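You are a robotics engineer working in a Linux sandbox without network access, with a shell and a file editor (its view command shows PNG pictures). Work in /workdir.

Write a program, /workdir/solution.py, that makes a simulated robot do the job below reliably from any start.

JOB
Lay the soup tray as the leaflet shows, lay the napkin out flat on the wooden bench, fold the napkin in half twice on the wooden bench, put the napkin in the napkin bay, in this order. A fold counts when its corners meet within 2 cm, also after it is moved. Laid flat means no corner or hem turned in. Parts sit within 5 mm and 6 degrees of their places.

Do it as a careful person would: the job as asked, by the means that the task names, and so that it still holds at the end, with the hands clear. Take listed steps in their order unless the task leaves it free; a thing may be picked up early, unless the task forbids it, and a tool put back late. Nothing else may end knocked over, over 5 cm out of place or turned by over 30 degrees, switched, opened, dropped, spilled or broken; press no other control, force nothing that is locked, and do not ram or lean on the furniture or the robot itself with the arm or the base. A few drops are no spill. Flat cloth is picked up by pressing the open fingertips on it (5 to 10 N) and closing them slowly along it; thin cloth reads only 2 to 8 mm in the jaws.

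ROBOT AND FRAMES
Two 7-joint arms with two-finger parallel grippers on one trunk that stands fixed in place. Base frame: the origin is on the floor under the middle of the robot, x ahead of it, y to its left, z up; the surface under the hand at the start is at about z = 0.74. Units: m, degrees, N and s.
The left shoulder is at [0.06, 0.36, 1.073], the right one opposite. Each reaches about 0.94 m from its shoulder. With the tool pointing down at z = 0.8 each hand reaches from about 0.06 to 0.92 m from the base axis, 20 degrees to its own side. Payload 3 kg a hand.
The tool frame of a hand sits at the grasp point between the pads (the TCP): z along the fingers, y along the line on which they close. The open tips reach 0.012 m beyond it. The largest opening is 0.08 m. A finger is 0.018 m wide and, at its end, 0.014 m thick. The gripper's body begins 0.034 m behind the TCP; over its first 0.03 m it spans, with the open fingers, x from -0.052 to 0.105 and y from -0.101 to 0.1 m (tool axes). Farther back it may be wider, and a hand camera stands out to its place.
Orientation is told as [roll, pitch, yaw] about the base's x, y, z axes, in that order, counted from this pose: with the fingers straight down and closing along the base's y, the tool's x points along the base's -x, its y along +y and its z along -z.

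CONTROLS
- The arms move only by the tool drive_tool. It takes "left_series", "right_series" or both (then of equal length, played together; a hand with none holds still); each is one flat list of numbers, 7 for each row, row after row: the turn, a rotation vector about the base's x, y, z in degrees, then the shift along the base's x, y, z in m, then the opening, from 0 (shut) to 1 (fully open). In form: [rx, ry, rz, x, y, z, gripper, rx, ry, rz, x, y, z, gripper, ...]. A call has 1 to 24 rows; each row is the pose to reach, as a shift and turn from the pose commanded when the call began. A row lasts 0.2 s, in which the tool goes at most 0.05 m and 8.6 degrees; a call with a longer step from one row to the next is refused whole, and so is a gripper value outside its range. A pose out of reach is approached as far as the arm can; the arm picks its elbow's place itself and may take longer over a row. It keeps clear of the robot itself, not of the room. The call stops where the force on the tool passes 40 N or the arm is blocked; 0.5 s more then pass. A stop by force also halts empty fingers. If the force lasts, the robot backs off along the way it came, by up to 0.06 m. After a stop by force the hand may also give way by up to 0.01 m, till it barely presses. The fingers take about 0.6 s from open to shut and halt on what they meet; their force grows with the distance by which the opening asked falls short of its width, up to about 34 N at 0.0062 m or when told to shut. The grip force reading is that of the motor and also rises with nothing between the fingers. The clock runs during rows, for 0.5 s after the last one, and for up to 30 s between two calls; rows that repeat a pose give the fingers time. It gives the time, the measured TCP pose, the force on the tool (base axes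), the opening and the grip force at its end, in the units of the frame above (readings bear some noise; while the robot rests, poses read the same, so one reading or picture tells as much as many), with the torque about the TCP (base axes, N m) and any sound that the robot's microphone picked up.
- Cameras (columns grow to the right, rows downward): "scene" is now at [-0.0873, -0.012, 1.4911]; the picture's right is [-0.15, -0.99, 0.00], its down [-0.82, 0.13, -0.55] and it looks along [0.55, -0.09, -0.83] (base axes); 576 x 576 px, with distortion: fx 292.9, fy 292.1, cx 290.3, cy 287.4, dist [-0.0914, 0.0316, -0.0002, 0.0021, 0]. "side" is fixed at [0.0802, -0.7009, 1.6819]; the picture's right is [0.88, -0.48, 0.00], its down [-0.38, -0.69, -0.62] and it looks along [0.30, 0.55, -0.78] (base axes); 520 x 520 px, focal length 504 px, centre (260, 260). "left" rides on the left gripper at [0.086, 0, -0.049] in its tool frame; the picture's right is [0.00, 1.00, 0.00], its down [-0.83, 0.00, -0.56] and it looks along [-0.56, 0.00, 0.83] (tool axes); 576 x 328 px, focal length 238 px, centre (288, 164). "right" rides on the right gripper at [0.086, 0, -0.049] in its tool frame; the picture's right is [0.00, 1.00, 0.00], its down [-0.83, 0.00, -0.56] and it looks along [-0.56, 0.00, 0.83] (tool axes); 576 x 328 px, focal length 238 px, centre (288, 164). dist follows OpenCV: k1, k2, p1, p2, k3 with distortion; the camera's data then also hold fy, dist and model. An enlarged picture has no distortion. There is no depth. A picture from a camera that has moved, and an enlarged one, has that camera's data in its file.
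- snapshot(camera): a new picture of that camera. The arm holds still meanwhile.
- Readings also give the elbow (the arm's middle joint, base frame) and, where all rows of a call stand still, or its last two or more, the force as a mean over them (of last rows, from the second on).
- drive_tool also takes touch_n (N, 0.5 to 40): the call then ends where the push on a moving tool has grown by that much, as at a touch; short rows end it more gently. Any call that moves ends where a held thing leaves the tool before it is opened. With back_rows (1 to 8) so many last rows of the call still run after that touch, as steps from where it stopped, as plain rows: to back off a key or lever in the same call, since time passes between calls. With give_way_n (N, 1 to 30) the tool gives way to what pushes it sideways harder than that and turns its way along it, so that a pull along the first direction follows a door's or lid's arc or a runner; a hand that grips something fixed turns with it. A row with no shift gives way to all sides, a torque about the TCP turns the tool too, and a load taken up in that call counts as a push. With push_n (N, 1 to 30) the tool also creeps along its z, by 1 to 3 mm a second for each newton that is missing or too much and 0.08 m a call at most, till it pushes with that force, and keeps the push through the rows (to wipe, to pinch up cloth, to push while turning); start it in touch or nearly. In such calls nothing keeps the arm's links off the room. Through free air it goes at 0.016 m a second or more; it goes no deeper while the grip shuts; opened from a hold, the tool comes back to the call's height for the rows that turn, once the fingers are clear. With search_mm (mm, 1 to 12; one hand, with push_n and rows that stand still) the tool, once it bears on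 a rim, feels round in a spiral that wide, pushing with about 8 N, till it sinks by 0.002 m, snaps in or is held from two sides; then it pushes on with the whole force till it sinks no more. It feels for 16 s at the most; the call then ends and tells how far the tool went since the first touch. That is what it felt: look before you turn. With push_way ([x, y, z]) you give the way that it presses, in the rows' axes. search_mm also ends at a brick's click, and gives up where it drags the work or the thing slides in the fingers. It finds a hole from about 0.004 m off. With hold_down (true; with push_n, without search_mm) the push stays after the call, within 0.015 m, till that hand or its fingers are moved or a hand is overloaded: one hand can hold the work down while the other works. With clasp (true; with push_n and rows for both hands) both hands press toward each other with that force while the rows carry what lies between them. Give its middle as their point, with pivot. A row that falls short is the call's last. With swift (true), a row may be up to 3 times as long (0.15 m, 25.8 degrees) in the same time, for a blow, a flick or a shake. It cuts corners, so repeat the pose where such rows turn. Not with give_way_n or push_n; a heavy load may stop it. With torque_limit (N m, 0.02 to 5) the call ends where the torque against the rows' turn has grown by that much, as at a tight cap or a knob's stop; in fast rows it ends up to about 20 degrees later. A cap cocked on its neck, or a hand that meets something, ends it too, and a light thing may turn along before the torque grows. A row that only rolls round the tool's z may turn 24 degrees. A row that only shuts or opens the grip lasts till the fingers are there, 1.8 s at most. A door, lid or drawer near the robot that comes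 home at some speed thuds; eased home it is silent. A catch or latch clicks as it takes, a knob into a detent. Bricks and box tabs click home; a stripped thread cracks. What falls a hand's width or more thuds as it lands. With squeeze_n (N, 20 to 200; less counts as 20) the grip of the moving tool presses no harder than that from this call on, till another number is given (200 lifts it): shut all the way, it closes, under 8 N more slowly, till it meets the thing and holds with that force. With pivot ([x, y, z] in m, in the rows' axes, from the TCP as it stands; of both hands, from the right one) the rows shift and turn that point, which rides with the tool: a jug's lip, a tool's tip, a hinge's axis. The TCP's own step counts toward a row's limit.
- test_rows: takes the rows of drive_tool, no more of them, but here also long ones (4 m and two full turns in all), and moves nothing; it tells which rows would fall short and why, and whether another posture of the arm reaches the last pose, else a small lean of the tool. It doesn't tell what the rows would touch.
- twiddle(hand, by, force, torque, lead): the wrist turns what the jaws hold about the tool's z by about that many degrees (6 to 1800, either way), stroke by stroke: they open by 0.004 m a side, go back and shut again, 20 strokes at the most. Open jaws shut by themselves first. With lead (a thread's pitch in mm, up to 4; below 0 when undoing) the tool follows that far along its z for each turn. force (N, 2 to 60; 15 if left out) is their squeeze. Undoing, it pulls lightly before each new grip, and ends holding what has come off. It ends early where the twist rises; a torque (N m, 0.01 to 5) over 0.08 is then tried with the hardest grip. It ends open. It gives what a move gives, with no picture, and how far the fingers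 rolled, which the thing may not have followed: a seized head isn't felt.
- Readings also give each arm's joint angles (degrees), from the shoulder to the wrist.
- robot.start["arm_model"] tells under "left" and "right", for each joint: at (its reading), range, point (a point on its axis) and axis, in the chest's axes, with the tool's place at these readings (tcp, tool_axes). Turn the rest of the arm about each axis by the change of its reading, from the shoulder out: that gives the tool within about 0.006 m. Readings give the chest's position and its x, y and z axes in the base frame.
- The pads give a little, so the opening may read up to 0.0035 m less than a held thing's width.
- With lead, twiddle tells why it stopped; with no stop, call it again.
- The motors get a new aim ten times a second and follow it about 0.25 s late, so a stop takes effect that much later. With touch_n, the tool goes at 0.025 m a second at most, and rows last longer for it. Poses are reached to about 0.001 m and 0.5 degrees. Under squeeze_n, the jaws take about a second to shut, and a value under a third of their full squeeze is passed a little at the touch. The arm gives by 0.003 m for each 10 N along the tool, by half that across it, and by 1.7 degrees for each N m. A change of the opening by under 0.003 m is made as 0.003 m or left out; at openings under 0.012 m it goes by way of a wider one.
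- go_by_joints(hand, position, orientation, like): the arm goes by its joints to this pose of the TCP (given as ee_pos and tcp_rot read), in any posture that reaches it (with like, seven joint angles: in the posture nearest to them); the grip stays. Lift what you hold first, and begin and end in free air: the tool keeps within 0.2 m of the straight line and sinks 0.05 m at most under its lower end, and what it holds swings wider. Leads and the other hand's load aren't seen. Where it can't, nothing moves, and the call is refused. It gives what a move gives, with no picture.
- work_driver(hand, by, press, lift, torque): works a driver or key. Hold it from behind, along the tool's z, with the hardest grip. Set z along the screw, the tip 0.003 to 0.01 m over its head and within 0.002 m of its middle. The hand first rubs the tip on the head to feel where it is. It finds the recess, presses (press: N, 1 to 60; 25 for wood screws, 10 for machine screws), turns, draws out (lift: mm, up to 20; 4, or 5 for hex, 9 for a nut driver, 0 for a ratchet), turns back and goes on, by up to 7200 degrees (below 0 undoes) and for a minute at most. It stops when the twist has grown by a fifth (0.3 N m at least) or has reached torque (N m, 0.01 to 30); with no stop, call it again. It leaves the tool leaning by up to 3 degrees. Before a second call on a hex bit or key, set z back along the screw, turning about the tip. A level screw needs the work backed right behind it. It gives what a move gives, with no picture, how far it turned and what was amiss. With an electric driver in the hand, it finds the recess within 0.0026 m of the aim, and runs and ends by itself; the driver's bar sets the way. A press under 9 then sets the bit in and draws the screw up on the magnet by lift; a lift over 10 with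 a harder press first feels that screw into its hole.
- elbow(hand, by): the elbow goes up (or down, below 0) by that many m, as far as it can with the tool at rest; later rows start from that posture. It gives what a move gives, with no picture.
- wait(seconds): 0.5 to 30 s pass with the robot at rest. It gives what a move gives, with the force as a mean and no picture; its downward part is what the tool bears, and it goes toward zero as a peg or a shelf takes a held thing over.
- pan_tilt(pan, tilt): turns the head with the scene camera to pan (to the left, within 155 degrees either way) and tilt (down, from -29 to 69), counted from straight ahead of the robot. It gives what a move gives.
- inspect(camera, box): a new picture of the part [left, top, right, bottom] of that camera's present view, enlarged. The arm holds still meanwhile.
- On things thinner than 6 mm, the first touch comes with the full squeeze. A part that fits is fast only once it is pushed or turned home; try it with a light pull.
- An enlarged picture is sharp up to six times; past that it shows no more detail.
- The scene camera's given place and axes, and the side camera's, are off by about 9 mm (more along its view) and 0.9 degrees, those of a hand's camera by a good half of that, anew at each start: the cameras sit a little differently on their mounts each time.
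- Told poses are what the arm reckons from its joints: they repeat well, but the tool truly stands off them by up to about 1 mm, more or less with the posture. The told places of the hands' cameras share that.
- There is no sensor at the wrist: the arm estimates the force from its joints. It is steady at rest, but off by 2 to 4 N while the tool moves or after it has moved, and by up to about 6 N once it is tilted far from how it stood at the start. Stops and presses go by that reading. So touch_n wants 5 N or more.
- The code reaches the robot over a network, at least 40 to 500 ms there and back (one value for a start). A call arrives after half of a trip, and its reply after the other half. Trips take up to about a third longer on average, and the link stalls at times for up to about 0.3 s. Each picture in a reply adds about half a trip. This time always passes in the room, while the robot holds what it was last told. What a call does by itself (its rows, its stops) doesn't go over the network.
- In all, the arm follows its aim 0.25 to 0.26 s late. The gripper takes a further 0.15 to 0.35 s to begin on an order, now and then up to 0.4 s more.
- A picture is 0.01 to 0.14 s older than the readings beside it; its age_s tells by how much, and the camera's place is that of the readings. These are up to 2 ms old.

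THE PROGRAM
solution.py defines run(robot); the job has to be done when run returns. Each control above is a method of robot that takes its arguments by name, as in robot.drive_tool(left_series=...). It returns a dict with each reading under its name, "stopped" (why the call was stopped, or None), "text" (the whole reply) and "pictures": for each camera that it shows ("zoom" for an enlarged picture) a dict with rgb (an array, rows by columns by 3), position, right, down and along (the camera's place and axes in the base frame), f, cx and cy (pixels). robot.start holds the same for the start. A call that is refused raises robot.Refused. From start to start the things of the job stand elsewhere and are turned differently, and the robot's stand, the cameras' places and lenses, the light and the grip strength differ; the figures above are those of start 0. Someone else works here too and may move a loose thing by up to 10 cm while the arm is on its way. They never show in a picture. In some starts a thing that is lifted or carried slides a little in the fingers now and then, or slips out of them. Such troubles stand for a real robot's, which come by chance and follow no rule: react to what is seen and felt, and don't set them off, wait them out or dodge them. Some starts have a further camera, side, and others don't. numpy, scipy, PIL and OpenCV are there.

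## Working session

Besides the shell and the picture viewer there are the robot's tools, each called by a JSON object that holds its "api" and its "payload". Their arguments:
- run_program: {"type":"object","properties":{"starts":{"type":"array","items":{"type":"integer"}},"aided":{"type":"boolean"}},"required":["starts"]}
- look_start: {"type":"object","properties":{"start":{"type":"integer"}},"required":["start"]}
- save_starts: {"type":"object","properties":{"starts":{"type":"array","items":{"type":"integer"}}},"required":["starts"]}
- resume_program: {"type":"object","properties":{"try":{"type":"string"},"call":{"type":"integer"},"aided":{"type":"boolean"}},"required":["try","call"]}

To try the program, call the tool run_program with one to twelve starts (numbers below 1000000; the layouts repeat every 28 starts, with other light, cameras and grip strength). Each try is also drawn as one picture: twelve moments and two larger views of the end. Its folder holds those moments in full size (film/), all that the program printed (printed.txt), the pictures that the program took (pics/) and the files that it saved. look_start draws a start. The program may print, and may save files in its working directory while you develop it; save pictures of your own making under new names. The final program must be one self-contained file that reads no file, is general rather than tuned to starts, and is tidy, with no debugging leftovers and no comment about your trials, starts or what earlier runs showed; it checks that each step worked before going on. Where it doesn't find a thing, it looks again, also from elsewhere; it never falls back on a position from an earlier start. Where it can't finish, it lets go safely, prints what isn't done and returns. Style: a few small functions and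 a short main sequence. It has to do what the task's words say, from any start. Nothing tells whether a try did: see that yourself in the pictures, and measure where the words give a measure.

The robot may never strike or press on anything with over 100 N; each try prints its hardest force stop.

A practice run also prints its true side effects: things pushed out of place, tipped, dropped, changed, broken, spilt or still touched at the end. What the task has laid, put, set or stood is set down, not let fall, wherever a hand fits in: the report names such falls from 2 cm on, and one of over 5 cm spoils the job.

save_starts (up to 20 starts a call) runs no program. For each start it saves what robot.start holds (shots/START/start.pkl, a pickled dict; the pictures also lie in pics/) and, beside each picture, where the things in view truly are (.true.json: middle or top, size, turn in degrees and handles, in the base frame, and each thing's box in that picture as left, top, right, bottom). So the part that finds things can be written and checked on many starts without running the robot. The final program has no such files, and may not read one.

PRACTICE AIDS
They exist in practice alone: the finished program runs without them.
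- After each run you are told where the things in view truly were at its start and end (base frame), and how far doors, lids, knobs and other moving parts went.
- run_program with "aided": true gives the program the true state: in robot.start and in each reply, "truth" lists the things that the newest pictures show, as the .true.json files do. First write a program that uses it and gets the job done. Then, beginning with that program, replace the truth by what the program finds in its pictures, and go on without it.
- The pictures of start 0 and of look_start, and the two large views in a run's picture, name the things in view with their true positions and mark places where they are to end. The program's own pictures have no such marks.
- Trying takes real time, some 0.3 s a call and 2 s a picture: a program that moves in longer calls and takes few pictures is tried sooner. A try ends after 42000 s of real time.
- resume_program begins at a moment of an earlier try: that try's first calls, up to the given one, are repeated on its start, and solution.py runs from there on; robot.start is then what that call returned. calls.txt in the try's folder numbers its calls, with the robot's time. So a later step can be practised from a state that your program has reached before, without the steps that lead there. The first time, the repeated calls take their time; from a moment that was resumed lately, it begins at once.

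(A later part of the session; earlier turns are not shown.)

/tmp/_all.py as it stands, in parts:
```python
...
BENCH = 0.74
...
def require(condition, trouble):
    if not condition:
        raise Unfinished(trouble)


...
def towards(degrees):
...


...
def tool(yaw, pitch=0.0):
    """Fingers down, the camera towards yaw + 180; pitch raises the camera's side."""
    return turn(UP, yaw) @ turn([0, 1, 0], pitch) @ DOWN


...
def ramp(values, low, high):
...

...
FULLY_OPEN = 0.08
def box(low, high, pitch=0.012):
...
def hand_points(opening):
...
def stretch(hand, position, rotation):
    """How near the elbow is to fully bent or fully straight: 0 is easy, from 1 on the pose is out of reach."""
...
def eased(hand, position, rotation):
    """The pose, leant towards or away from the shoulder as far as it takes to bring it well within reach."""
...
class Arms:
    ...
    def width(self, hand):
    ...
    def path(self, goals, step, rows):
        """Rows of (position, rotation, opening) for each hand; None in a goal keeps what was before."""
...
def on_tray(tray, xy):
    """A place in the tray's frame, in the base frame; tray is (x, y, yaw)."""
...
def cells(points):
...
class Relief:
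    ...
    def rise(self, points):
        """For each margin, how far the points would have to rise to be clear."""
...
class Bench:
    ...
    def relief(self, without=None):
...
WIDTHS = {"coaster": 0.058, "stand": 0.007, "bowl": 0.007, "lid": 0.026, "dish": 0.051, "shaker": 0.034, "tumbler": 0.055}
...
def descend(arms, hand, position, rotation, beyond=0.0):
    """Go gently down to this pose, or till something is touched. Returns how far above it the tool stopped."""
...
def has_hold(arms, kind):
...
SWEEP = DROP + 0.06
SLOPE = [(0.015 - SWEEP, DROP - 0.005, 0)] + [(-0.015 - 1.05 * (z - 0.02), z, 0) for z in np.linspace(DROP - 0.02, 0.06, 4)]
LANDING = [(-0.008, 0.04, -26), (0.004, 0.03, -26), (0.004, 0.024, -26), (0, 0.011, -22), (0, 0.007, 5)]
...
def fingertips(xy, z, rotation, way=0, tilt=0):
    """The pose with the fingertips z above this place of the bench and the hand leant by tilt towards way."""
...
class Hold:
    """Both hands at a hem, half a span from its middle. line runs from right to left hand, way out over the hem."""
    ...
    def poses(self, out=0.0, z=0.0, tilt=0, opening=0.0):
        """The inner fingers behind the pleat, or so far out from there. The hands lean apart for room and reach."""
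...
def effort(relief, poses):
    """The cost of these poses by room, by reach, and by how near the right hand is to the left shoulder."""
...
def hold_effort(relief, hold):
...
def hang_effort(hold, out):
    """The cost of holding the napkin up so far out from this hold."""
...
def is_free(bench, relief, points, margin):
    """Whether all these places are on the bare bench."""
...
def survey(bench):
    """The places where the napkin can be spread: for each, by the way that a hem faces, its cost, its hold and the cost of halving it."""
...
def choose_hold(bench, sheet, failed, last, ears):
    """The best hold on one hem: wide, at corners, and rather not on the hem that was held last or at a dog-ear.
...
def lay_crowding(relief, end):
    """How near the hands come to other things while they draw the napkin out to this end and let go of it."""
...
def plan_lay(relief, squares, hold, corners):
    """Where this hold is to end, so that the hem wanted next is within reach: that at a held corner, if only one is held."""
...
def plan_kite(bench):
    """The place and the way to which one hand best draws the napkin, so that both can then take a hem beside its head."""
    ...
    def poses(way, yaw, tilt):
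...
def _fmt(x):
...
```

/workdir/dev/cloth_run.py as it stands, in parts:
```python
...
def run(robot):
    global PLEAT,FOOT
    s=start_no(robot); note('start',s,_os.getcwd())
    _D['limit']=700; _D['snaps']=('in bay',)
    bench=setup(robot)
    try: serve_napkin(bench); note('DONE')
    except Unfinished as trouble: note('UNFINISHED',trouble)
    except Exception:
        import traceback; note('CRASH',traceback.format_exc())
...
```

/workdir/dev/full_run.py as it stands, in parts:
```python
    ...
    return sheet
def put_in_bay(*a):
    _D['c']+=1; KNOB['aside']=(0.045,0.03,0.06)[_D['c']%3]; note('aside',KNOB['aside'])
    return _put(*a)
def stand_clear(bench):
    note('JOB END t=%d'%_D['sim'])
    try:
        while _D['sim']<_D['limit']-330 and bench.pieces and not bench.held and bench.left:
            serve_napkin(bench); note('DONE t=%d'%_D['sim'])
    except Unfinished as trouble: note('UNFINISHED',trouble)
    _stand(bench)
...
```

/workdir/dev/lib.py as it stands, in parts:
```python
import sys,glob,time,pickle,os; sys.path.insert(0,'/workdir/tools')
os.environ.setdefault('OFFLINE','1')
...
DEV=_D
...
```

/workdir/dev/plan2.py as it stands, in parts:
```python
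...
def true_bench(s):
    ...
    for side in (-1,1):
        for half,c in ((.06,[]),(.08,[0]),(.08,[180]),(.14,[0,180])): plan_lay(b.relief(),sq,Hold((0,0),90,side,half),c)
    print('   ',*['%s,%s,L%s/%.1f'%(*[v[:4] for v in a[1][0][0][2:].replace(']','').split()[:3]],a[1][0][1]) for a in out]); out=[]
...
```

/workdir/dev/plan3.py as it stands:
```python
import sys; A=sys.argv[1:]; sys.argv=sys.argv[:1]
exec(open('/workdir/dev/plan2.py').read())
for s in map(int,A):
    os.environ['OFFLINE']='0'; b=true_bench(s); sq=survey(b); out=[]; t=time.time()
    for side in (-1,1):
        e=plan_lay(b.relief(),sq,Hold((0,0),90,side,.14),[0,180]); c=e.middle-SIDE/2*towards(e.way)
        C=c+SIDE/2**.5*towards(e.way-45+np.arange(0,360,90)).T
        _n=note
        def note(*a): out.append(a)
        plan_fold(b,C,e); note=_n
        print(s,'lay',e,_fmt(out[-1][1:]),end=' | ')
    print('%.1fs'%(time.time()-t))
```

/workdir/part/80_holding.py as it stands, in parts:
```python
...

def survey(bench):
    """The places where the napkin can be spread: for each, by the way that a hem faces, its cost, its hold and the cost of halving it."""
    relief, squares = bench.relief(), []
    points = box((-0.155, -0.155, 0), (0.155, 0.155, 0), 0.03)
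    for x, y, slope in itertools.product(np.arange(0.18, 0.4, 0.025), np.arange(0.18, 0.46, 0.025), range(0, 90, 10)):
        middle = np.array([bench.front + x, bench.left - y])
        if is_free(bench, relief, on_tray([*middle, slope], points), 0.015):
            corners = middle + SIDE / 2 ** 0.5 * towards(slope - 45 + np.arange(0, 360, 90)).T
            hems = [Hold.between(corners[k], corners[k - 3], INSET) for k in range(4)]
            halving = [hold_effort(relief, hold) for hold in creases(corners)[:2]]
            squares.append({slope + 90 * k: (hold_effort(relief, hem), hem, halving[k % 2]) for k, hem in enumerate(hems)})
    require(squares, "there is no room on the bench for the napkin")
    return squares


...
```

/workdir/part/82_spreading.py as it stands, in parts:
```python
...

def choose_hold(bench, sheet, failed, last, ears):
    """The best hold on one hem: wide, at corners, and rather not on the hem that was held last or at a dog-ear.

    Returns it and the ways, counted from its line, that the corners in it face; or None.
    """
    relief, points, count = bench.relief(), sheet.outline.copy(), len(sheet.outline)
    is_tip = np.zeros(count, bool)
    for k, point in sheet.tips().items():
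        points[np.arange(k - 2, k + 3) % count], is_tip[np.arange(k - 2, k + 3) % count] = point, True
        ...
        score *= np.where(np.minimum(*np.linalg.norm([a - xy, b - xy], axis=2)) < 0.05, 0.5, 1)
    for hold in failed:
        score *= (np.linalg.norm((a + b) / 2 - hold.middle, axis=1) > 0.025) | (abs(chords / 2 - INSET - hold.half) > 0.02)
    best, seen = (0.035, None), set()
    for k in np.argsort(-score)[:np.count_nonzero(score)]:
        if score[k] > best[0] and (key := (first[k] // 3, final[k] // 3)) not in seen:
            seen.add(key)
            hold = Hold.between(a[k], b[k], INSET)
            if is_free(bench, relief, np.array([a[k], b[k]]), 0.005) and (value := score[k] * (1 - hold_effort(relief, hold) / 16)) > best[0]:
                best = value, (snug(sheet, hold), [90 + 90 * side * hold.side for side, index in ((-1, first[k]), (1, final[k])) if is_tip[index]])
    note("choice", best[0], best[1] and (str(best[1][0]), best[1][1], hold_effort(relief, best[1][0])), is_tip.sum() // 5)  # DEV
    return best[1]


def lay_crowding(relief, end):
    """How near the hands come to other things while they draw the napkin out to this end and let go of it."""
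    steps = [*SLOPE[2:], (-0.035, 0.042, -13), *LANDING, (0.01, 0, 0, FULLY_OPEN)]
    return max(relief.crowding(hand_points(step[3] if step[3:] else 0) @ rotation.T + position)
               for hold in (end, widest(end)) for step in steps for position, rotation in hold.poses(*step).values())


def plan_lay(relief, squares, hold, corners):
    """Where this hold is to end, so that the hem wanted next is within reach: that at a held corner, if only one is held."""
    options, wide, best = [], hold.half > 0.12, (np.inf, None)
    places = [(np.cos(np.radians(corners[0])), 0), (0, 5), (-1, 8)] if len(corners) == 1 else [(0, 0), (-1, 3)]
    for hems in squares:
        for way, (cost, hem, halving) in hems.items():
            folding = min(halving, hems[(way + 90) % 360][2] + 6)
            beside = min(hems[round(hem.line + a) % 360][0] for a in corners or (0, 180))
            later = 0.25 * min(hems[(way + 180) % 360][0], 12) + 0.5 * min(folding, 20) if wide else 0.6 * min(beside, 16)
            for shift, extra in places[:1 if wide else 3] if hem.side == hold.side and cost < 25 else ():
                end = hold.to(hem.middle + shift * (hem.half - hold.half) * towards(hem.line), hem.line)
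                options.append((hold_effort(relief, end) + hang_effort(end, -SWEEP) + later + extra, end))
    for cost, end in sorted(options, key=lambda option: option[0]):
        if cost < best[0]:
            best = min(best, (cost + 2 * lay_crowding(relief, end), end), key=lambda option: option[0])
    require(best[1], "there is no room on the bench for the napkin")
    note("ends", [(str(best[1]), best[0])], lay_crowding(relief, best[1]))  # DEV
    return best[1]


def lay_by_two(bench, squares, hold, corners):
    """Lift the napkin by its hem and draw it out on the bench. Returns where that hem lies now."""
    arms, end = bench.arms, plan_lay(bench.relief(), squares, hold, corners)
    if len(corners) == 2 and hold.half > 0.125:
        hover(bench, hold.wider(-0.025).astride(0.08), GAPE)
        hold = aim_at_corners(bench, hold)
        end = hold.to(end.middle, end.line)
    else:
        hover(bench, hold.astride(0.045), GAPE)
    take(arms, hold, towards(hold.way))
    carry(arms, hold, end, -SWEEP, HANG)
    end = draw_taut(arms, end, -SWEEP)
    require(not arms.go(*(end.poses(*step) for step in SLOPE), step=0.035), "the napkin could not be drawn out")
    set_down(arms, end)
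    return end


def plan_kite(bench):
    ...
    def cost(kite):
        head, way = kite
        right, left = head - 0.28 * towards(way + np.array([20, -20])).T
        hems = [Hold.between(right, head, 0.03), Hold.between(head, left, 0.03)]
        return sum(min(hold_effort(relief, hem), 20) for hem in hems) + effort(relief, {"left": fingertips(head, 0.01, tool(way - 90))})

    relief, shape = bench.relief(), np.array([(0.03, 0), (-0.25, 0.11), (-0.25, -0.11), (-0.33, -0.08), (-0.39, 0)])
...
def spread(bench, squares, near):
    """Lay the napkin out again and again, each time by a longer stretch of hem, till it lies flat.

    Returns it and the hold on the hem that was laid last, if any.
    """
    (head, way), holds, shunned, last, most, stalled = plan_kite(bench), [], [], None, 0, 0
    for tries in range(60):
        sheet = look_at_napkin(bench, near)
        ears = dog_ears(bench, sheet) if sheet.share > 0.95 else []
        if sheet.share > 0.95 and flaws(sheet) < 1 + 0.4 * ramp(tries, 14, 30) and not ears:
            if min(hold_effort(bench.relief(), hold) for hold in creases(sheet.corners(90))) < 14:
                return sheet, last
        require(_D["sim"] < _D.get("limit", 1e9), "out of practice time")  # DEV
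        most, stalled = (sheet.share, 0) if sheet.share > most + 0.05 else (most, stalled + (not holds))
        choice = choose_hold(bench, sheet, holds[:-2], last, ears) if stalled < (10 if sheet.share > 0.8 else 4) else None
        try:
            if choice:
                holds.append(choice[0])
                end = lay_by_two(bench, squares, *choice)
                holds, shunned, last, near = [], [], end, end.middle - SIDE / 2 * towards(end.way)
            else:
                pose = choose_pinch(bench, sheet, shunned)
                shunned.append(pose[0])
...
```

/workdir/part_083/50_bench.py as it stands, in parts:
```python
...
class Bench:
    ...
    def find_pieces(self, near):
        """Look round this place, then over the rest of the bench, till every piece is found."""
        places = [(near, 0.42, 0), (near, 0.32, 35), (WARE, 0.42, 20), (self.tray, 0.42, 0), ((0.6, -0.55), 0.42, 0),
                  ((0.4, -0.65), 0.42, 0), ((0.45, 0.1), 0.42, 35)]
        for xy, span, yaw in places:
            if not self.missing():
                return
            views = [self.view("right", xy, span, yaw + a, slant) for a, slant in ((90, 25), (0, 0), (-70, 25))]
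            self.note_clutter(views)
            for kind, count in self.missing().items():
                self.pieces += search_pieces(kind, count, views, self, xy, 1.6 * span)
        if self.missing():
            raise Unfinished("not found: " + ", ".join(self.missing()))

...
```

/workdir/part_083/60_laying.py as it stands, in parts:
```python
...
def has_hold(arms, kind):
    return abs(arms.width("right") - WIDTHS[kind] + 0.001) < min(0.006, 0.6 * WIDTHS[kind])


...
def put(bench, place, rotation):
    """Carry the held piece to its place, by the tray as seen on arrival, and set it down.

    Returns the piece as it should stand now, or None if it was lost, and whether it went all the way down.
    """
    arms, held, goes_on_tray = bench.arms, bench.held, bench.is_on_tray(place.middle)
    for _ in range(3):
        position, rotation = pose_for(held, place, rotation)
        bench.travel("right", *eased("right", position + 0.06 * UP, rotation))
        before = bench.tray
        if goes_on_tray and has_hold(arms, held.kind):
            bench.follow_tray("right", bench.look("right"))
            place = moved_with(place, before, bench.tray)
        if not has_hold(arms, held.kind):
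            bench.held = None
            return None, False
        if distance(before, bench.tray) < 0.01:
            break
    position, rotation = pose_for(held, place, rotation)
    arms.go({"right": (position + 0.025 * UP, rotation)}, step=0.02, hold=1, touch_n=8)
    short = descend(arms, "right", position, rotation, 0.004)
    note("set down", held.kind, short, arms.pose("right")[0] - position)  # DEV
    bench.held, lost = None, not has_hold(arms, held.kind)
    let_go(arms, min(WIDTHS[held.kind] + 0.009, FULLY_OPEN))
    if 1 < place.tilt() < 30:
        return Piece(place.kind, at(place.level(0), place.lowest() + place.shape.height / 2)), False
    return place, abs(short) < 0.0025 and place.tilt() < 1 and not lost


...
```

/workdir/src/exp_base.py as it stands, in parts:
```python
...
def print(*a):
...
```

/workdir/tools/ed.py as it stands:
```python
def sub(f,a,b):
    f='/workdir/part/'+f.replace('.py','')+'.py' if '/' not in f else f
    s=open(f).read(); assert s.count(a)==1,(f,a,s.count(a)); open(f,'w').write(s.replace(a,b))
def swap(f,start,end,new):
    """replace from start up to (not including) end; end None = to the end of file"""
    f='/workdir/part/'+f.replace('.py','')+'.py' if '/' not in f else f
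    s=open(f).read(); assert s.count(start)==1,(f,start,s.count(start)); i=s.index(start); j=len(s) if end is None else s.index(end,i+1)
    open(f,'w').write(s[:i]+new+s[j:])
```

```bash
cd /workdir && python - <<'E'
import sys; sys.path.insert(0,'/workdir/tools')
from ed import *
sub('82_spreading','(0.01, 0, 0, FULLY_OPEN)]','(0.01, 0.008, 0, FULLY_OPEN)]')
E
python dev/plan2.py 0 1 5 11 13 21 22 25 2>&1 | tail -30; python dev/plan3.py 5 11 13 | cut -c1-420
```

```text
== 0 front 0.23 left 0.59 tray [  0.44  -0.11 179.  ] 260 1.3s
    0.60,0.31,L100/1.2 0.61,0.26,L60/9.6 0.66,0.19,L50/1.2 0.65,0.23,L70/3.0 0.46,0.39,L40/0.8 0.46,0.42,L20/6.5 0.46,0.38,L40/0.4 0.36,0.33,L70/3.0
    kite (([0.5 0.45] 80) 0) t 11.2
== 1 front 0.23 left 0.49 tray [   0.44   -0.15 -178.  ] 161 0.8s
    0.60,0.26,L100/0.3 0.66,0.24,L90/3.8 0.61,0.20,L100/0.2 0.68,0.23,L90/0.9 0.48,0.36,L30/0.2 0.48,0.39,L20/1.5 0.45,0.33,L30/0.0 0.53,0.37,L20/0.5
    kite (([0.5 0.44] 80) 0) t 7.6
== 5 front 0.23 left 0.59 tray [  0.42  -0.1  -95.  ] 77 0.4s
    0.58,0.36,L90/30.1 0.59,0.23,L50/28.3 0.58,0.23,L60/24.3 0.61,0.41,L90/15.8 0.36,0.30,L90/12.7 0.40,0.45,L50/15.3 0.36,0.32,L90/9.7 0.36,0.38,L90/6.2
    kite (([0.56 0.45] 60) 0) t 3.9
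== 11 front 0.23 left 0.69 tray [  0.44   0.07 -75.  ] 74 0.4s
    0.61,0.35,L80/73.9 0.62,0.37,L80/78.8 0.62,0.37,L80/70.8 0.63,0.43,L80/66.8 0.39,0.43,L70/15.0 0.39,0.45,L70/20.0 0.39,0.45,L70/12.0 0.39,0.51,L70/11.0
    kite (([0.5 0.61] 70) 13.93) t 3.4
== 13 front 0.23 left 0.59 tray [ 0.46 -0.02 87.  ] 85 0.4s
    0.63,0.33,L80/14.4 0.62,0.36,L70/26.1 0.61,0.35,L90/21.0 0.63,0.41,L90/11.5 0.38,0.36,L80/3.0 0.38,0.46,L70/13.2 0.38,0.36,L80/8.0 0.38,0.41,L80/4.2
    kite (([0.62 0.48] 50) 1.436) t 5.3
== 21 front 0.23 left 0.59 tray [  0.45  -0.05 100.  ] 130 0.6s
    0.64,0.28,L100/6.6 0.63,0.33,L80/15.9 0.64,0.30,L100/6.9 0.65,0.35,L80/5.2 0.36,0.31,L90/0.9 0.41,0.44,L70/10.6 0.36,0.32,L90/3.5 0.41,0.41,L70/3.6
    kite (([0.56 0.48] 60) 0.1105) t 6.3
== 22 front 0.28 left 0.59 tray [  0.48  -0.1  107.  ] 227 1.0s
    0.63,0.28,L90/2.1 0.64,0.34,L80/13.1 0.64,0.27,L100/3.8 0.71,0.28,L90/2.8 0.38,0.28,L90/0.7 0.37,0.39,L80/9.6 0.38,0.30,L90/0.9 0.36,0.28,L90/3.1
    kite (([0.53 0.45] 70) 0) t 10.0
== 25 front 0.28 left 0.54 tray [ 0.5  -0.09 95.  ] 95 0.5s
    0.63,0.28,L90/2.2 0.67,0.31,L70/10.8 0.63,0.30,L90/5.6 0.63,0.36,L90/4.1 0.38,0.28,L90/0.7 0.39,0.36,L80/9.6 0.38,0.27,L90/0.8 0.38,0.31,L90/2.8
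    kite (([0.53 0.46] 70) 0) t 4.7
5 lay ([0.61 0.41] 90 -1 0.14) (([0.422 0.41] 90 1 0.139) 0.2699 ([0.5 0.39] 90 1 0.139) 7.078 last ([0.61 0.41] 90 -1 0.14)) | 5 lay ([0.36 0.385] 90 1 0.14) (([0.548 0.385] 90 -1 0.139) 0.4394 ([0.5 0.39] 90 1 0.139) 7.078 last ([0.36 0.385] 90 1 0.14)) | 5.5s
11 lay ([0.6327 0.434] 80 -1 0.14) (([0.4476 0.4666] 80 1 0.139) 0.9781 ([0.56 0.46] 70 1 0.139) 20.18 last ([0.6327 0.434] 80 -1 0.14)) | 11 lay ([0.394 0.5113] 70 1 0.14) (([0.5707 0.447] 70 -1 0.139) 1.357 ([0.56 0.46] 70 1 0.139) 20.18 last ([0.394 0.5113] 70 1 0.14)) | 6.1s
13 lay ([0.635 0.41] 90 -1 0.14) (([0.447 0.41] 90 1 0.139) 0.5991 ([0.54 0.36] 80 1 0.139) 5.589 last ([0.635 0.41] 90 -1 0.14)) | 13 lay ([0.3873 0.411] 80 1 0.14) (([0.5724 0.3784] 80 -1 0.139) 0.4956 ([0.54 0.36] 80 1 0.139) 5.589 last ([0.3873 0.411] 80 1 0.14)) | 5.7s
```

```bash
cd /workdir && cat > dev/t40.py <<'E'
import sys; A=sys.argv[1:]; sys.argv=sys.argv[:1]
exec(open('/workdir/dev/plan2.py').read())
os.environ['OFFLINE']='0'
b=true_bench(int(A[0])); rel=b.relief()
print([(p.kind,p.middle.round(2)) for p in b.pieces])
im=cv2.cvtColor(np.uint8(np.clip((rel.grown[0]-BENCH)*2000,0,255)),cv2.COLOR_GRAY2BGR)
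P=lambda p:tuple(int(k) for k in cells(np.asarray(p))[::-1])
cv2.line(im,P((b.front,-.5)),P((b.front,b.left)),(0,255,255)); cv2.line(im,P((b.front,b.left)),P((1.0,b.left)),(0,255,255))
for half in (.06,.14):
  rows=[]
  for x in np.arange(.54,.70,.02):
    for y in np.arange(.34,.54,.02):
      for line in (60,70,80,90,100):
        e=Hold((x,y),line,-1,half)
        if is_free(b,rel,on_tray([*(e.middle-.15*towards(e.way)),line],box((-half-.011,-.155,0),(half+.011,.155,0),.03)),.015):
            c=(hold_effort(rel,e),hang_effort(e,-SWEEP))
            if sum(c)<40: rows.append((sum(c)+2*lay_crowding(rel,e),*c,lay_crowding(rel,e),str(e),e))
  for r in sorted(rows,key=lambda r:r[0])[:4]: print(half,_fmt(r[:5]))
e=sorted(rows,key=lambda r:r[0])[0][5]
for s in [*SLOPE[2:],*LANDING]:
    for p,R in e.poses(*s).values():
        q=hand_points(0)@R.T+p
        for k in q: cv2.circle(im,P(k),0,(0,0,255) if rel.rise(k[None])[0]>0 else (0,160,0))
im=im[100:520,400:900][::-1,::-1]
cv2.imwrite('view/a.png',cv2.resize(im,None,fx=1.6,fy=1.6))
E
python dev/t40.py 11
```

```text
[('coaster', array([ 0.49, -0.02,  0.75])), ('stand', array([ 0.39, -0.05,  0.76])), ('bowl', array([ 0.39, -0.05,  0.78])), ('lid', array([ 0.39, -0.05,  0.83])), ('dish', array([0.5 , 0.21, 0.76])), ('dish', array([0.52, 0.14, 0.76])), ('dish', array([0.54, 0.07, 0.76])), ('shaker', array([ 0.58, -0.01,  0.78])), ('tumbler', array([ 0.49, -0.02,  0.79]))]
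0.06 (33.69 25.09 1.216e-11 4.3 ([0.62 0.38] 90 -1 0.06))
0.06 (63.13 12.57 1.963 24.3 ([0.62 0.36] 80 -1 0.06))
0.06 (65.72 7.122 10 24.3 ([0.6 0.36] 90 -1 0.06))
0.06 (68.29 19.69 0 24.3 ([0.64 0.36] 80 -1 0.06))
0.14 (15.54 12.94 0 1.3 ([0.66 0.42] 80 -1 0.14))
0.14 (31.54 22.94 0 4.3 ([0.66 0.44] 80 -1 0.14))
0.14 (33.69 25.09 0 4.3 ([0.62 0.46] 90 -1 0.14))
0.14 (34.33 20.62 5.11 4.3 ([0.58 0.46] 100 -1 0.14))
```

View /workdir/view/a.png

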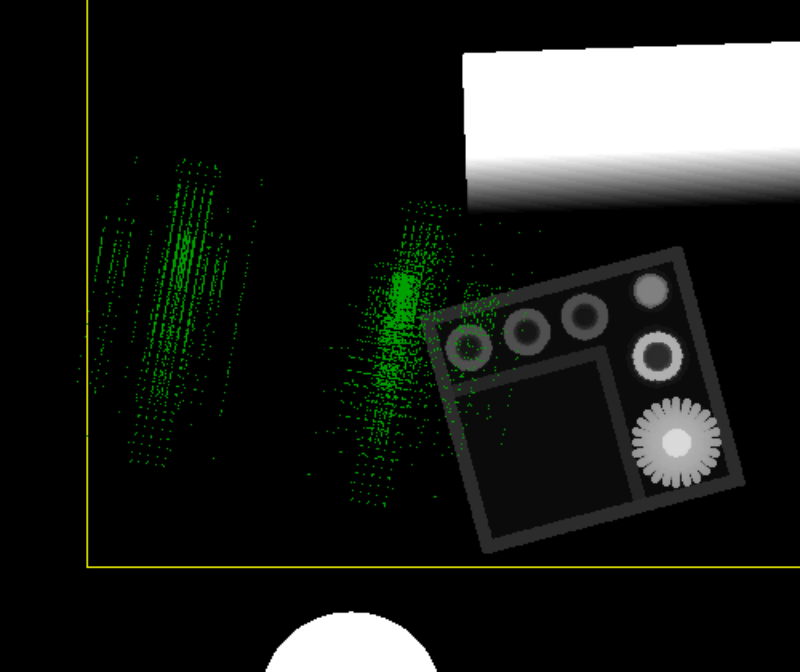

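```bash
cd /workdir && cat > /tmp/e2.py <<'E'
import sys; sys.path.insert(0,'/workdir/tools')
from ed import *
f='80_holding'
sub(f,'def survey(bench):','def survey(bench, pitch=0.025):')
sub(f,'np.arange(0.18, 0.4, 0.025), np.arange(0.18, 0.46, 0.025), range(0, 90, 10)','np.arange(0.18, 0.4, pitch), np.arange(0.17, 0.46, pitch), range(0, 90, 10)')
sub(f,'''    require(squares, "there is no room on the bench for the napkin")
    return squares
''','''    return squares if len(squares) > 120 or pitch < 0.015 else survey(bench, pitch / 2)
''')
f='82_spreading'
sub(f,'def choose_hold(bench, sheet, failed, last, ears):','def choose_hold(bench, sheet, ease, failed, last, ears):')
sub(f,'''            if is_free(bench, relief, np.array([a[k], b[k]]), 0.005) and (value := score[k] * (1 - hold_effort(relief, hold) / 16)) > best[0]:
''','''            value = score[k] * ease[hold.side, hold.half > 0.12] * (1 - hold_effort(relief, hold) / 16)
            if value > best[0] and is_free(bench, relief, np.array([a[k], b[k]]), 0.005):
''')
sub(f,'"""Where this hold is to end, so that the hem wanted next is within reach: that at a held corner, if only one is held."""',
 '"""The cost and end of the best lay by this hold: one that leaves the hem wanted next, that at a held corner, within reach."""')
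sub(f,'''    require(best[1], "there is no room on the bench for the napkin")
    note("ends", [(str(best[1]), best[0])], lay_crowding(relief, best[1]))  # DEV
    return best[1]
''','''    note("ends", [(str(best[1]), best[0])])  # DEV
    return best


def ease_of_lays(relief, squares):
    """How well, from 0 to 1, the napkin can be laid by a hem on either side of it, held narrowly or at full width."""
    return {(side, half > 0.12): ramp(plan_lay(relief, squares, Hold((0, 0), 90, side, half), [])[0], 50, 25)
            for side in (-1, 1) for half in (0.09, 0.139)}
''')
sub(f,'''    arms, end = bench.arms, plan_lay(bench.relief(), squares, hold, corners)
''','''    arms, (cost, end) = bench.arms, plan_lay(bench.relief(), squares, hold, corners)
    require(cost < 55, "there is no room on the bench for the napkin")
''')
sub(f,'''    (head, way), holds, shunned, last, most, stalled = plan_kite(bench), [], [], None, 0, 0
''','''    (head, way), ease = plan_kite(bench), ease_of_lays(bench.relief(), squares)
    holds, shunned, last, most, stalled = [], [], None, 0, 0
''')
sub(f,'choose_hold(bench, sheet, holds[:-2], last, ears)','choose_hold(bench, sheet, ease, holds[:-2], last, ears)')
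sub(f,'''        return sum(min(hold_effort(relief, hem), 20) for hem in hems) + effort(relief, {"left": fingertips(head, 0.01, tool(way - 90))})
''','''        hang = eased("left", *fingertips(head - 0.41 * towards(way), 0.41, tool(way - 90)))
        return (sum(min(hold_effort(relief, hem), 20) for hem in hems) + 10 * stretch("left", *hang) ** 2
                + effort(relief, {"left": fingertips(head, 0.01, tool(way - 90))}))
''')
sub('/workdir/dev/plan2.py','sq,Hold((0,0),90,side,half),c)','sq,Hold((0,0),90,side,half),c)[1]')
sub('/workdir/dev/plan3.py','[0,180]); c=','[0,180])[1]; c=')
E
python /tmp/e2.py; python dev/plan2.py 0 3 5 11 13 21 23 25 2>&1 | tail -30; grep -n "coaster" runs/083_start20/log.txt | head -20 | cut -c1-200
```

```text
== 0 front 0.23 left 0.59 tray [  0.44  -0.11 179.  ] 267 1.4s
    0.60,0.29,L100/1.6 0.61,0.24,L60/9.6 0.63,0.20,L50/1.1 0.65,0.21,L70/3.0 0.44,0.39,L50/0.9 0.36,0.27,L90/6.7 0.37,0.23,L100/0.4 0.36,0.32,L70/3.0
    kite (([0.5 0.45] 80) 0) t 13.5
== 3 front 0.28 left 0.54 tray [  0.49  -0.07 -87.  ] 313 2.4s
    0.63,0.28,L90/1.4 0.65,0.32,L70/10.8 0.67,0.24,L90/2.1 0.68,0.29,L90/2.0 0.38,0.28,L90/0.7 0.37,0.39,L80/9.6 0.37,0.23,L100/0.4 0.38,0.29,L90/1.3
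    kite (([0.56 0.46] 60) 0.0005684) t 15.0
== 5 front 0.23 left 0.59 tray [  0.42  -0.1  -95.  ] 269 2.0s
    0.58,0.34,L90/26.8 0.58,0.23,L50/25.0 0.58,0.23,L60/24.3 0.61,0.23,L50/12.3 0.36,0.30,L90/12.7 0.38,0.44,L60/15.4 0.36,0.32,L90/9.7 0.34,0.38,L90/6.1
    kite (([0.56 0.45] 60) 0) t 12.5
== 11 front 0.23 left 0.69 tray [  0.44   0.07 -75.  ] 311 2.2s
    0.61,0.35,L80/72.6 0.62,0.37,L80/77.6 0.62,0.37,L80/69.6 0.62,0.44,L90/25.9 0.39,0.43,L70/14.9 0.39,0.46,L70/19.9 0.39,0.46,L70/11.9 0.45,0.52,L60/9.8
    kite (([0.5 0.61] 70) 13.93) t 12.0
== 13 front 0.23 left 0.59 tray [ 0.46 -0.02 87.  ] 347 2.1s
    0.63,0.33,L80/14.0 0.61,0.37,L80/22.0 0.66,0.32,L100/20.8 0.62,0.40,L90/9.3 0.38,0.35,L80/2.8 0.40,0.46,L70/11.5 0.39,0.35,L80/8.0 0.37,0.42,L80/4.3
    kite (([0.62 0.48] 50) 1.436) t 16.8
== 21 front 0.23 left 0.59 tray [  0.45  -0.05 100.  ] 130 0.7s
    0.63,0.32,L90/8.2 0.65,0.31,L70/15.7 0.64,0.31,L100/8.3 0.65,0.36,L80/4.9 0.38,0.34,L80/3.0 0.37,0.40,L80/10.0 0.45,0.37,L50/2.0 0.41,0.42,L70/3.4
    kite (([0.56 0.48] 60) 0.1105) t 7.0
== 23 front 0.28 left 0.54 tray [  0.48  -0.16 105.  ] 260 1.4s
    0.63,0.24,L100/0.4 0.62,0.30,L100/7.6 0.66,0.21,L100/0.5 0.65,0.27,L100/1.0 0.36,0.19,L100/0.4 0.51,0.38,L20/1.6 0.48,0.37,L30/0.2 0.38,0.27,L90/1.0
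    kite (([0.5 0.43] 70) 0) t 14.7
== 25 front 0.28 left 0.54 tray [ 0.5  -0.09 95.  ] 387 2.5s
    0.63,0.29,L90/2.2 0.65,0.31,L70/10.7 0.64,0.29,L90/5.3 0.63,0.34,L90/4.0 0.38,0.27,L90/0.7 0.37,0.37,L80/9.6 0.38,0.27,L90/0.8 0.38,0.30,L90/2.6
    kite (([0.53 0.46] 70) 0) t 17.4
58:   upright coaster 1.071 4.718 0.4995 0.03567 [-0.0001 0.0006 0.0001]
59:   upright coaster 0.844 15.33 0.1906 -0.02974 [-0.0008 0.0016 -0.0019]
60:   upright coaster 0.7671 23.06 0.3306 -0.07698 [0.0018 -0.006 0.0042]
61:  candidate coaster [0.4329 -0.3602 0.7575] tilt 0.0 m 0.54 c 0.77  true err [-1.1 -1.2 0.5] tilt 0
62:  candidate coaster [0.2616 -0.1647 0.7577] tilt 23.1 m 0.33 c 0.12  true err [-172.4 194.3 0.7] tilt 0
63:  candidate coaster [0.5428 -0.1316 0.7516] tilt 15.3 m 0.19 c 0.29  true err [108.8 227.4 -5.4] tilt 0
95:  again coaster [0.4334 -0.3595 0.7575] tilt 0.0 m 0.55 c 0.79 (moved [0.6 0.6 0]) true err [-0.6 -0.5 0.5] tilt 0
100:plan coaster 0.3169 ([0.4329 -0.3602 0.7685] (48 44.97 [0 -0 0]) 0.076 [0.4305 -0.2024 0.7535] 0.0001146 (66 68.04 [-0 0 0]))
103:  again coaster [0.4344 -0.3594 0.7575] tilt 0.0 m 0.78 c 0.75 (moved [1.5 0.8 0]) true err [0.4 -0.4 0.5] tilt 0
104:plan coaster 0.3366 ([0.4344 -0.3594 0.7685] (54 45.09 [0 -0 0]) 0.076 [0.4305 -0.2024 0.7535] 0.0001146 (66 68.04 [-0 0 0]))
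110:gripped coaster 0.0571 28.7
116:set down coaster 0.003613 [0 -0.0002 0.0036]
125:   upright coaster 0.9328 17.17 0.4495 -0.03019 [0.0003 0.0003 -0.0015]
126:  measured coaster [0.4281 -0.2045 0.7535] tilt 0.0 m 0.42 c -0.13 (moved [-1.6 -1.3 0]) true err [22.1 -13.5 -140.5] tilt 9
133:   upright coaster 0.9597 15.62 0.299 -0.01206 [0.0002 -0.0003 -0.0009]
134:   upright coaster 0.8897 20.53 0.273 -0.03012 [-0.0024 0.0053 0.0034]
135:   upright coaster 0.8186 20.46 0.266 -0.04825 [0.0017 -0.0036 0.0089]
136:  candidate coaster [0.2644 -0.2409 0.7535] tilt 0.0 m 0.29 c 0.33  true err [-130.6 -133.9 -290.5] tilt 9
137:  candidate coaster [0.2648 -0.2146 0.7624] tilt 20.5 m 0.27 c 0.34  true err [-130.2 -107.6 -281.6] tilt 9
138:  candidate coaster [0.522 -0.2416 0.7535] tilt 0.0 m 0.24 c 0.37  true err [127 -134.6 -290.5] tilt 9
```

```bash
cd /workdir && cat part/45_find.py && grep -n -m1 -A26 "gripped coaster" runs/083_start20/log.txt | cut -c1-250
```

```text
# How far a fit may move a piece in x, y, z and tilt, and how far from its outline edges are sought, round by round.
SLIDING, LOOSE = (0.004, 0.004, 1e-4, 1e-3, 1e-3), (0.01, 0.01, 0.005, 0.2, 0.2)
REACHES = (0.008, 0.005, 0.003, 0.002)


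def colour_of(kind, view):
    """How much each pixel has the colour of this kind of piece, from 0 to 1."""
    red, yellow, light = view.tint[..., 0], view.tint[..., 1], view.light
    pale = ramp(red + yellow, -0.15, -0.35)
    if kind == "tumbler":
        share = ramp(red, 0.2, 0.35)
    elif kind == "coaster":
        share = ramp(red - 0.3 * yellow, 0.03, 0.09) * ramp(red, 0.35, 0.25) * ramp(light, -1.2, -0.8)
    elif kind == "stand":
        share = ramp(yellow - 0.5 * red, 0.06, 0.15) * ramp(yellow, 0.52, 0.42) * ramp(light, -1.3, -0.9)
    elif kind == "shaker":
        share = pale * ramp(light, -0.5, -0.1)
    else:
        dark = np.maximum(ramp(light, -0.7, -1.2) * ramp(red - 0.4 * yellow, 0.22, 0.1), pale * ramp(light, -0.1, -0.5))
        share = np.maximum(ramp(light, -1.8, -2.4), dark * (0.75 if kind == "dish" else 1))
    return share.astype(np.float32)


def piece_edges(piece, view, reach):
    """Pairs of points in the piece's frame and the edges found for them. Glossy flanks count for less."""
    shape, eye = piece.shape, (view.eye - piece.middle) @ piece.axes
    lines = [(shape.outline(eye), darker_inside if piece.kind in ("bowl", "lid", "dish") else any_change)]
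    if shape.mouth and unit(eye - shape.height / 2 * UP)[2] > 0.25:
        lines.append((shape.opening(), much_darker_inside))
    pairs = []
    for (points, tangents, outward), contrast in lines:
        edges = Edges(view, piece.place(points), tangents @ piece.axes.T, outward @ piece.axes.T, reach, contrast)
        edges.trust = np.where((points[:, 2] < shape.height / 2 - 0.009) & (shape.mouth > 0), 0.5, 1.0)
        pairs.append((points, edges))
    return pairs


def robust_step(misses, weights, x, slack, tolerance):
    """The x that makes the weighted misses small, far ones counting for little, and stays within about slack of zero."""
    first = misses(x)
    slopes = np.array([(misses(x + step) - first) / 1e-4 for step in 1e-4 * np.eye(len(x))]).T
    hold, change = 1 / np.square(slack), np.zeros(len(x))
    for _ in range(6):
        w = weights / (1 + ((first + slopes @ change) / tolerance) ** 2)
        change = -np.linalg.solve(slopes.T @ (w[:, None] * slopes) + np.diag(hold), slopes.T @ (w * first) + hold * x)
    return x + change


def fit_piece(guess, views, slack, reaches=REACHES):
    """Move the piece onto its edges in the views; slack is how far each of place and tilt may give.

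    The result's match is the share of its outline that lies on an edge.
    """
    def misses(x):
        moved = guess.nudged(x)
        return np.concatenate([e.misses(moved.place(points)) / e.view.scale(guess.middle) for points, e in found])

    views = [view for view in views if view.sample(np.ones_like(view.free), view.project(guess.skin())).mean() > 0.3]
    x, match = np.zeros(5), 0.0
    for reach in reaches if views else ():
        found = [pair for view in views for pair in piece_edges(guess.nudged(x), view, reach)]
        weight, trust, shown = (np.concatenate([getattr(e, name) for _, e in found]) for name in ("weight", "trust", "shown"))
        x = robust_step(misses, (weight * trust) ** 2 * len(views) / max(len(weight), 30) / 1.5e-4 ** 2, x, slack, reach / 2.5)
        match = (ramp(abs(misses(x)), 0.0016, 0.0006) * weight).sum() / max(shown.sum(), 30)
    piece = guess.nudged(x)
    piece.match = match
    return piece


def coloured_share(piece, views):
    """The share of the piece's pixels that have its colour, less that of the pixels round it."""
    shares = []
    for view in views:
        inside = view.cover(piece.skin()) & view.free
        around = view.cover(piece.skin(), 4) & ~view.cover(piece.skin(), 1) & view.free
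        if inside.sum() > 30 and around.any():
            colour = colour_of(piece.kind, view)
            shares.append(colour[inside > 0].mean() - 0.5 * (piece.kind != "stand") * colour[around > 0].mean())
    return np.mean(shares) if shares else 0.0


def likely_spots(kind, views, middle, size, count):
    """The places on the bench where a round patch of this kind's colour shows in all views."""
    shape, pitch = SHAPES[kind], 0.003
    radius = {"shaker": 0.012, "stand": 0.0385}.get(kind, shape.radius)
    height = {"lid": 0.018, "shaker": 0.05}.get(kind, 0.8 * shape.height + 0.007)
    rings = np.hypot(*np.mgrid[-22:23, -22:23]) * pitch
    disc, rim = rings < radius, (rings > radius) & (rings < radius + 0.008)
    corner, cells = np.asarray(middle[:2]) - size / 2, (int(size / pitch),) * 2
    spots = []
    for z in (height, 0.02) if kind in ("shaker", "tumbler") else (height,):
        total, seen = 0, 0
        for view in views:
            colour = colour_of(kind, view) * (ramp(view.light, 0.3, -0.5) if kind == "stand" else 1)
            free = ground(view, view.free.astype(np.float32), BENCH + z, corner, cells, pitch)
            total, seen = total + free * ground(view, colour, BENCH + z, corner, cells, pitch), seen + free
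        response = cv2.filter2D(total / np.maximum(seen, min(len(views), 1.5)), -1, disc / disc.sum() - 0.9 * rim / rim.sum())
        peaks = np.argwhere((response == cv2.dilate(response, np.ones((13, 13)))) & (response > 0.08))
        spots += [(response[i, j], *(corner + pitch * np.array([i, j]))) for i, j in peaks]
    return [np.array(spot[1:]) for spot in sorted(spots, reverse=True)[:count]]


def mouth_darkness(piece, views):
    """How much darker a vessel's mouth is than the rest of it, in log brightness."""
    contrasts = []
    for view in views:
        mouth = view.cover(piece.place(piece.shape.opening()[0])) & view.free
        wall = view.cover(piece.skin(), 1) & view.free & ~mouth
        if mouth.sum() > 10 and wall.sum() > 10:
            contrasts.append((view.light[wall > 0].mean() - view.light[mouth > 0].mean()) * ((view.eye - piece.middle) @ piece.axis > 0))
    return np.mean(contrasts) if contrasts else 0.0


def merit(piece, views):
    return piece.match + (0.3 * mouth_darkness(piece, views) if piece.kind == "dish" else 0) - (piece.lowest() < BENCH - 0.005)


def best_fit(kind, xy, levels, views):
    """The piece near this place: upright if that fits about as well as leaning or, the small ones, on its side."""
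    def best_of(guesses, *options):
        return max((fit_piece(guess, views, *options) for guess in guesses), key=lambda piece: merit(piece, views))

    shape = SHAPES[kind]
    shifts = [(0, 0)] + [0.008 * towards(a) for a in range(0, 360, 90)] * shape.inner_edges
    upright = best_of([Piece(kind, at(xy[:2] + shift, z + shape.height / 2)) for z in levels for shift in shifts], (0.01, 0.01, *SLIDING[2:]))
    rises = {"dish": (0.45, 2.0), "shaker": (0.0,), "tumbler": (0.0,)}.get(kind, ())
    first = best_of([upright] + [Piece(kind, at(xy, levels[0] + 0.9 * shape.radius), at(towards(a), rise)) for a in range(0, 360, 45) for rise in rises],
                    LOOSE, (0.005, 0.004, 0.003) if kind == "dish" else REACHES)
    shakes = [[0, 0, 0, *0.3 * towards(a)] for a in range(0, 360, 90)] + [[*d * first.axis, 0, 0] for d in (-0.008, 0, 0.008)]
    guesses = [first.nudged(np.array(x)) for x in shakes] + [Piece(kind, first.middle, -first.axis)] * int(first.tilt() > 45)
    piece = best_of(guesses, LOOSE, REACHES[1:] if kind == "dish" else REACHES)
    if piece.tilt() < 30:
        upright = best_of([upright] + [Piece(kind, at(piece.middle, z + shape.height / 2)) for z in levels], SLIDING, REACHES[1:])
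        note("   upright", kind, upright.match / (piece.match + 1e-9), piece.tilt(), piece.match, merit(upright, views) - merit(piece, views), piece.middle - upright.middle)  # DEV
        if upright.match > (0.91 if kind == "dish" else 0.85) * piece.match or (piece.tilt() < 4 and np.linalg.norm(piece.middle - upright.middle) < 0.005):
            piece = upright
    piece.colour = coloured_share(piece, views)
    return piece


def convincing(piece, expected=False):
    """Whether edges and colour bear the piece out; it takes less where the piece was expected."""
    least = {"dish": (0.5, 0.55), "lid": (0.5, 0.6), "shaker": (0.5, 0.12)}.get(piece.kind, (0.38, 0.5))
    return np.all([piece.match, piece.colour] > np.multiply(least, 0.65 if expected else 1)) and piece.lowest() > BENCH - 0.007


def search_pieces(kind, count, views, bench, middle, size):
    """Up to count further pieces of this kind in a square of the bench."""
    def free(xy):
        clear = (distance(xy, p.middle) > 0.7 * (p.shape.radius + SHAPES[kind].radius) for p in bench.pieces + found)
        return bench.room(xy) and all(clear)

    views, found = [view.without(bench.pieces) for view in views], []
    spots = [xy for xy in likely_spots(kind, views, middle, size, 20) if free(xy)][:count + 2]
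    for piece in sorted((best_fit(kind, xy, bench.levels(xy), views) for xy in spots), key=lambda p: -p.match - 0.5 * p.colour):
        note_piece("candidate", piece)  # DEV
        seen_twice = sum(view.sees(piece.skin()).mean() > 0.3 for view in views) > 1
        if len(found) < count and seen_twice and convincing(piece) and piece.lowest() < BENCH + 0.025 and free(piece.middle):
            found.append(piece)
    return found
110:gripped coaster 0.0571 28.7
111-  go t=99.2 r=136   (r [0.4309 -0.2014 0.8249] [0.1 0.2 65.8] err 1 [1.4 -2.2 -1.8] 0.0571 29.2)
112-  view 19 right [63.2 10 -36 154.6 18.6 18.4 -55.9]
113-  local [0.4003 -0.0986 270.8] q 0.86  ((0.401 -0.097 0.751) -90)
114-  go t=101.7 r=140 stopped in row 3 (right hand): the held thing left the tool; the commanded pose is now the measured one {'touch_n': 8} (r [0.4294 -0.2043 0.7897] [-0.1 0 65.9] err 1.3 [-1 -1.3 -2.3] 0.047 0.1)
115-  go t=104.9 r=142 stopped in row 13 (right hand): the force on the tool changed by as much as was asked; the commanded pose now lies on the row's line, as far along as the tool got {'touch_n': 7} (r [0.4298 -0.2033 0.7683] [-0.1 0 65.9] err 7.6 
116-set down coaster 0.003613 [0 -0.0002 0.0036]
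117-  go t=115.9 r=156   (r [0.4298 -0.2033 0.7684] [-0.1 0 65.9] err 0.1 [-0.3 -1.5 -1.7] 0.0221 0)
118-  go t=117.0 r=157   (r [0.4299 -0.2033 0.7926] [-0.1 -0.1 66] err 0.7 [0.4 0.7 -3.4] 0.0221 0)
119-  go t=120.1 r=161   (r [0.4461 -0.2213 0.9097] [-0.1 9.3 133] err 0.7 [-1.2 -0.2 1.4] 0.0221 0)
120-  view 20 right [59.2 -9.1 -40 155.1 -28.5 31.2 -89.2]
121-  go t=123.8 r=165   (r [0.4157 -0.2225 0.9095] [0.2 8.8 52.8] err 0.7 [-0.6 -1.3 -1.9] 0.0221 0)
122-  view 21 right [55.3 -9.5 -34 153.5 -14.2 43 -19.7]
123-  go t=127.6 r=170   (r [0.4077 -0.1916 0.9084] [0 9.1 -26.8] err 1.1 [0.7 -1.3 -0.6] 0.0221 0)
124-  view 22 right [52.4 -8.9 -29.4 154.3 4.1 39.4 47]
125-   upright coaster 0.9328 17.17 0.4495 -0.03019 [0.0003 0.0003 -0.0015]
126-  measured coaster [0.4281 -0.2045 0.7535] tilt 0.0 m 0.42 c -0.13 (moved [-1.6 -1.3 0]) true err [22.1 -13.5 -140.5] tilt 9
127-  go t=132.4 r=176   (r [0.4297 -0.3037 1.059] [0 9 90] err 0.5 [1.1 -0.4 -0.9] 0.0221 0)
128-  view 23 right [56 -37.5 -39.3 147.3 -32.9 70.9 -53.2]
129-  go t=136.7 r=182   (r [0.4732 -0.2032 1.071] [-0.3 34 -0.1] err 0.4 [0.8 -0.7 -1.9] 0.0221 0)
130-  view 24 right [55 3.3 -39.3 113.4 10.3 97.1 13.4]
131-  go t=140.7 r=186   (r [0.3953 -0.1091 1.059] [0.2 8.9 -70] err 0.3 [0.5 -0.6 -0.6] 0.0221 0.1)
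132-  view 25 right [54.1 -24.3 -19.4 145.2 0.8 55.1 105.8]
133-   upright coaster 0.9597 15.62 0.299 -0.01206 [0.0002 -0.0003 -0.0009]
134-   upright coaster 0.8897 20.53 0.273 -0.03012 [-0.0024 0.0053 0.0034]
135-   upright coaster 0.8186 20.46 0.266 -0.04825 [0.0017 -0.0036 0.0089]
136-  candidate coaster [0.2644 -0.2409 0.7535] tilt 0.0 m 0.29 c 0.33  true err [-130.6 -133.9 -290.5] tilt 9
```

```bash
cd /workdir && cat > /tmp/e3.py <<'E'
import sys; sys.path.insert(0,'/workdir/tools')
from ed import *
f='60_laying'
sub(f,'''    return abs(arms.width("right") - WIDTHS[kind] + 0.001) < min(0.006, 0.6 * WIDTHS[kind])
''','''    return abs(arms.width("right") - WIDTHS[kind] + 0.001) < min(0.006, 0.6 * WIDTHS[kind]) and arms.state["right_grip_force"] > 5
''')
sub(f,'''    short = descend(arms, "right", position, rotation, 0.004)
''','''    short = descend(arms, "right", position, rotation, 0.004) if has_hold(arms, held.kind) else np.inf
''')
f='50_bench'
sub(f,'''        for xy, span, yaw in places:
''','''        for xy, span, yaw in places + [(xy, span - 0.06, yaw - 25) for xy, span, yaw in places]:
''')
s=open('/workdir/dev/full_run.py').read()
a=s.index('def put_in_bay'); b=s.index('def stand_clear')
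s=s[:a]+s[b:]
open('/workdir/dev/full_run.py','w').write(s)
sub('/workdir/dev/cloth_run.py',"_D['limit']=700","_D['limit']=800")
E
python /tmp/e3.py; python build.py dev/cloth_run.py && NOREQ=1 timeout 500 python dev/mock.py 060_start3 dev/cloth_run.py | tail -8 | cut -c1-200
```

```text
2144 lines
UNDEFINED {('KNOB', 'next_variant')}
    return Sheet(arms.look("left", [int(value) for value in part.ravel()]), xy, self.z)
                 ~~~~~~~~~^^^^^^^^^^^^^^^^^^^^^^^^^^^^^^^^^^^^^^^^^^^^^^^^
  File "/tmp/_all.py", line 325, in look
    reply = self.robot.snapshot(camera=hand) if part is None else self.robot.inspect(camera=hand, box=part)
                                                                  ^^^^^^^^^^^^^^^^^^
AttributeError: 'Mock' object has no attribute 'inspect'

ok 97 calls 9 s; views left 18
```

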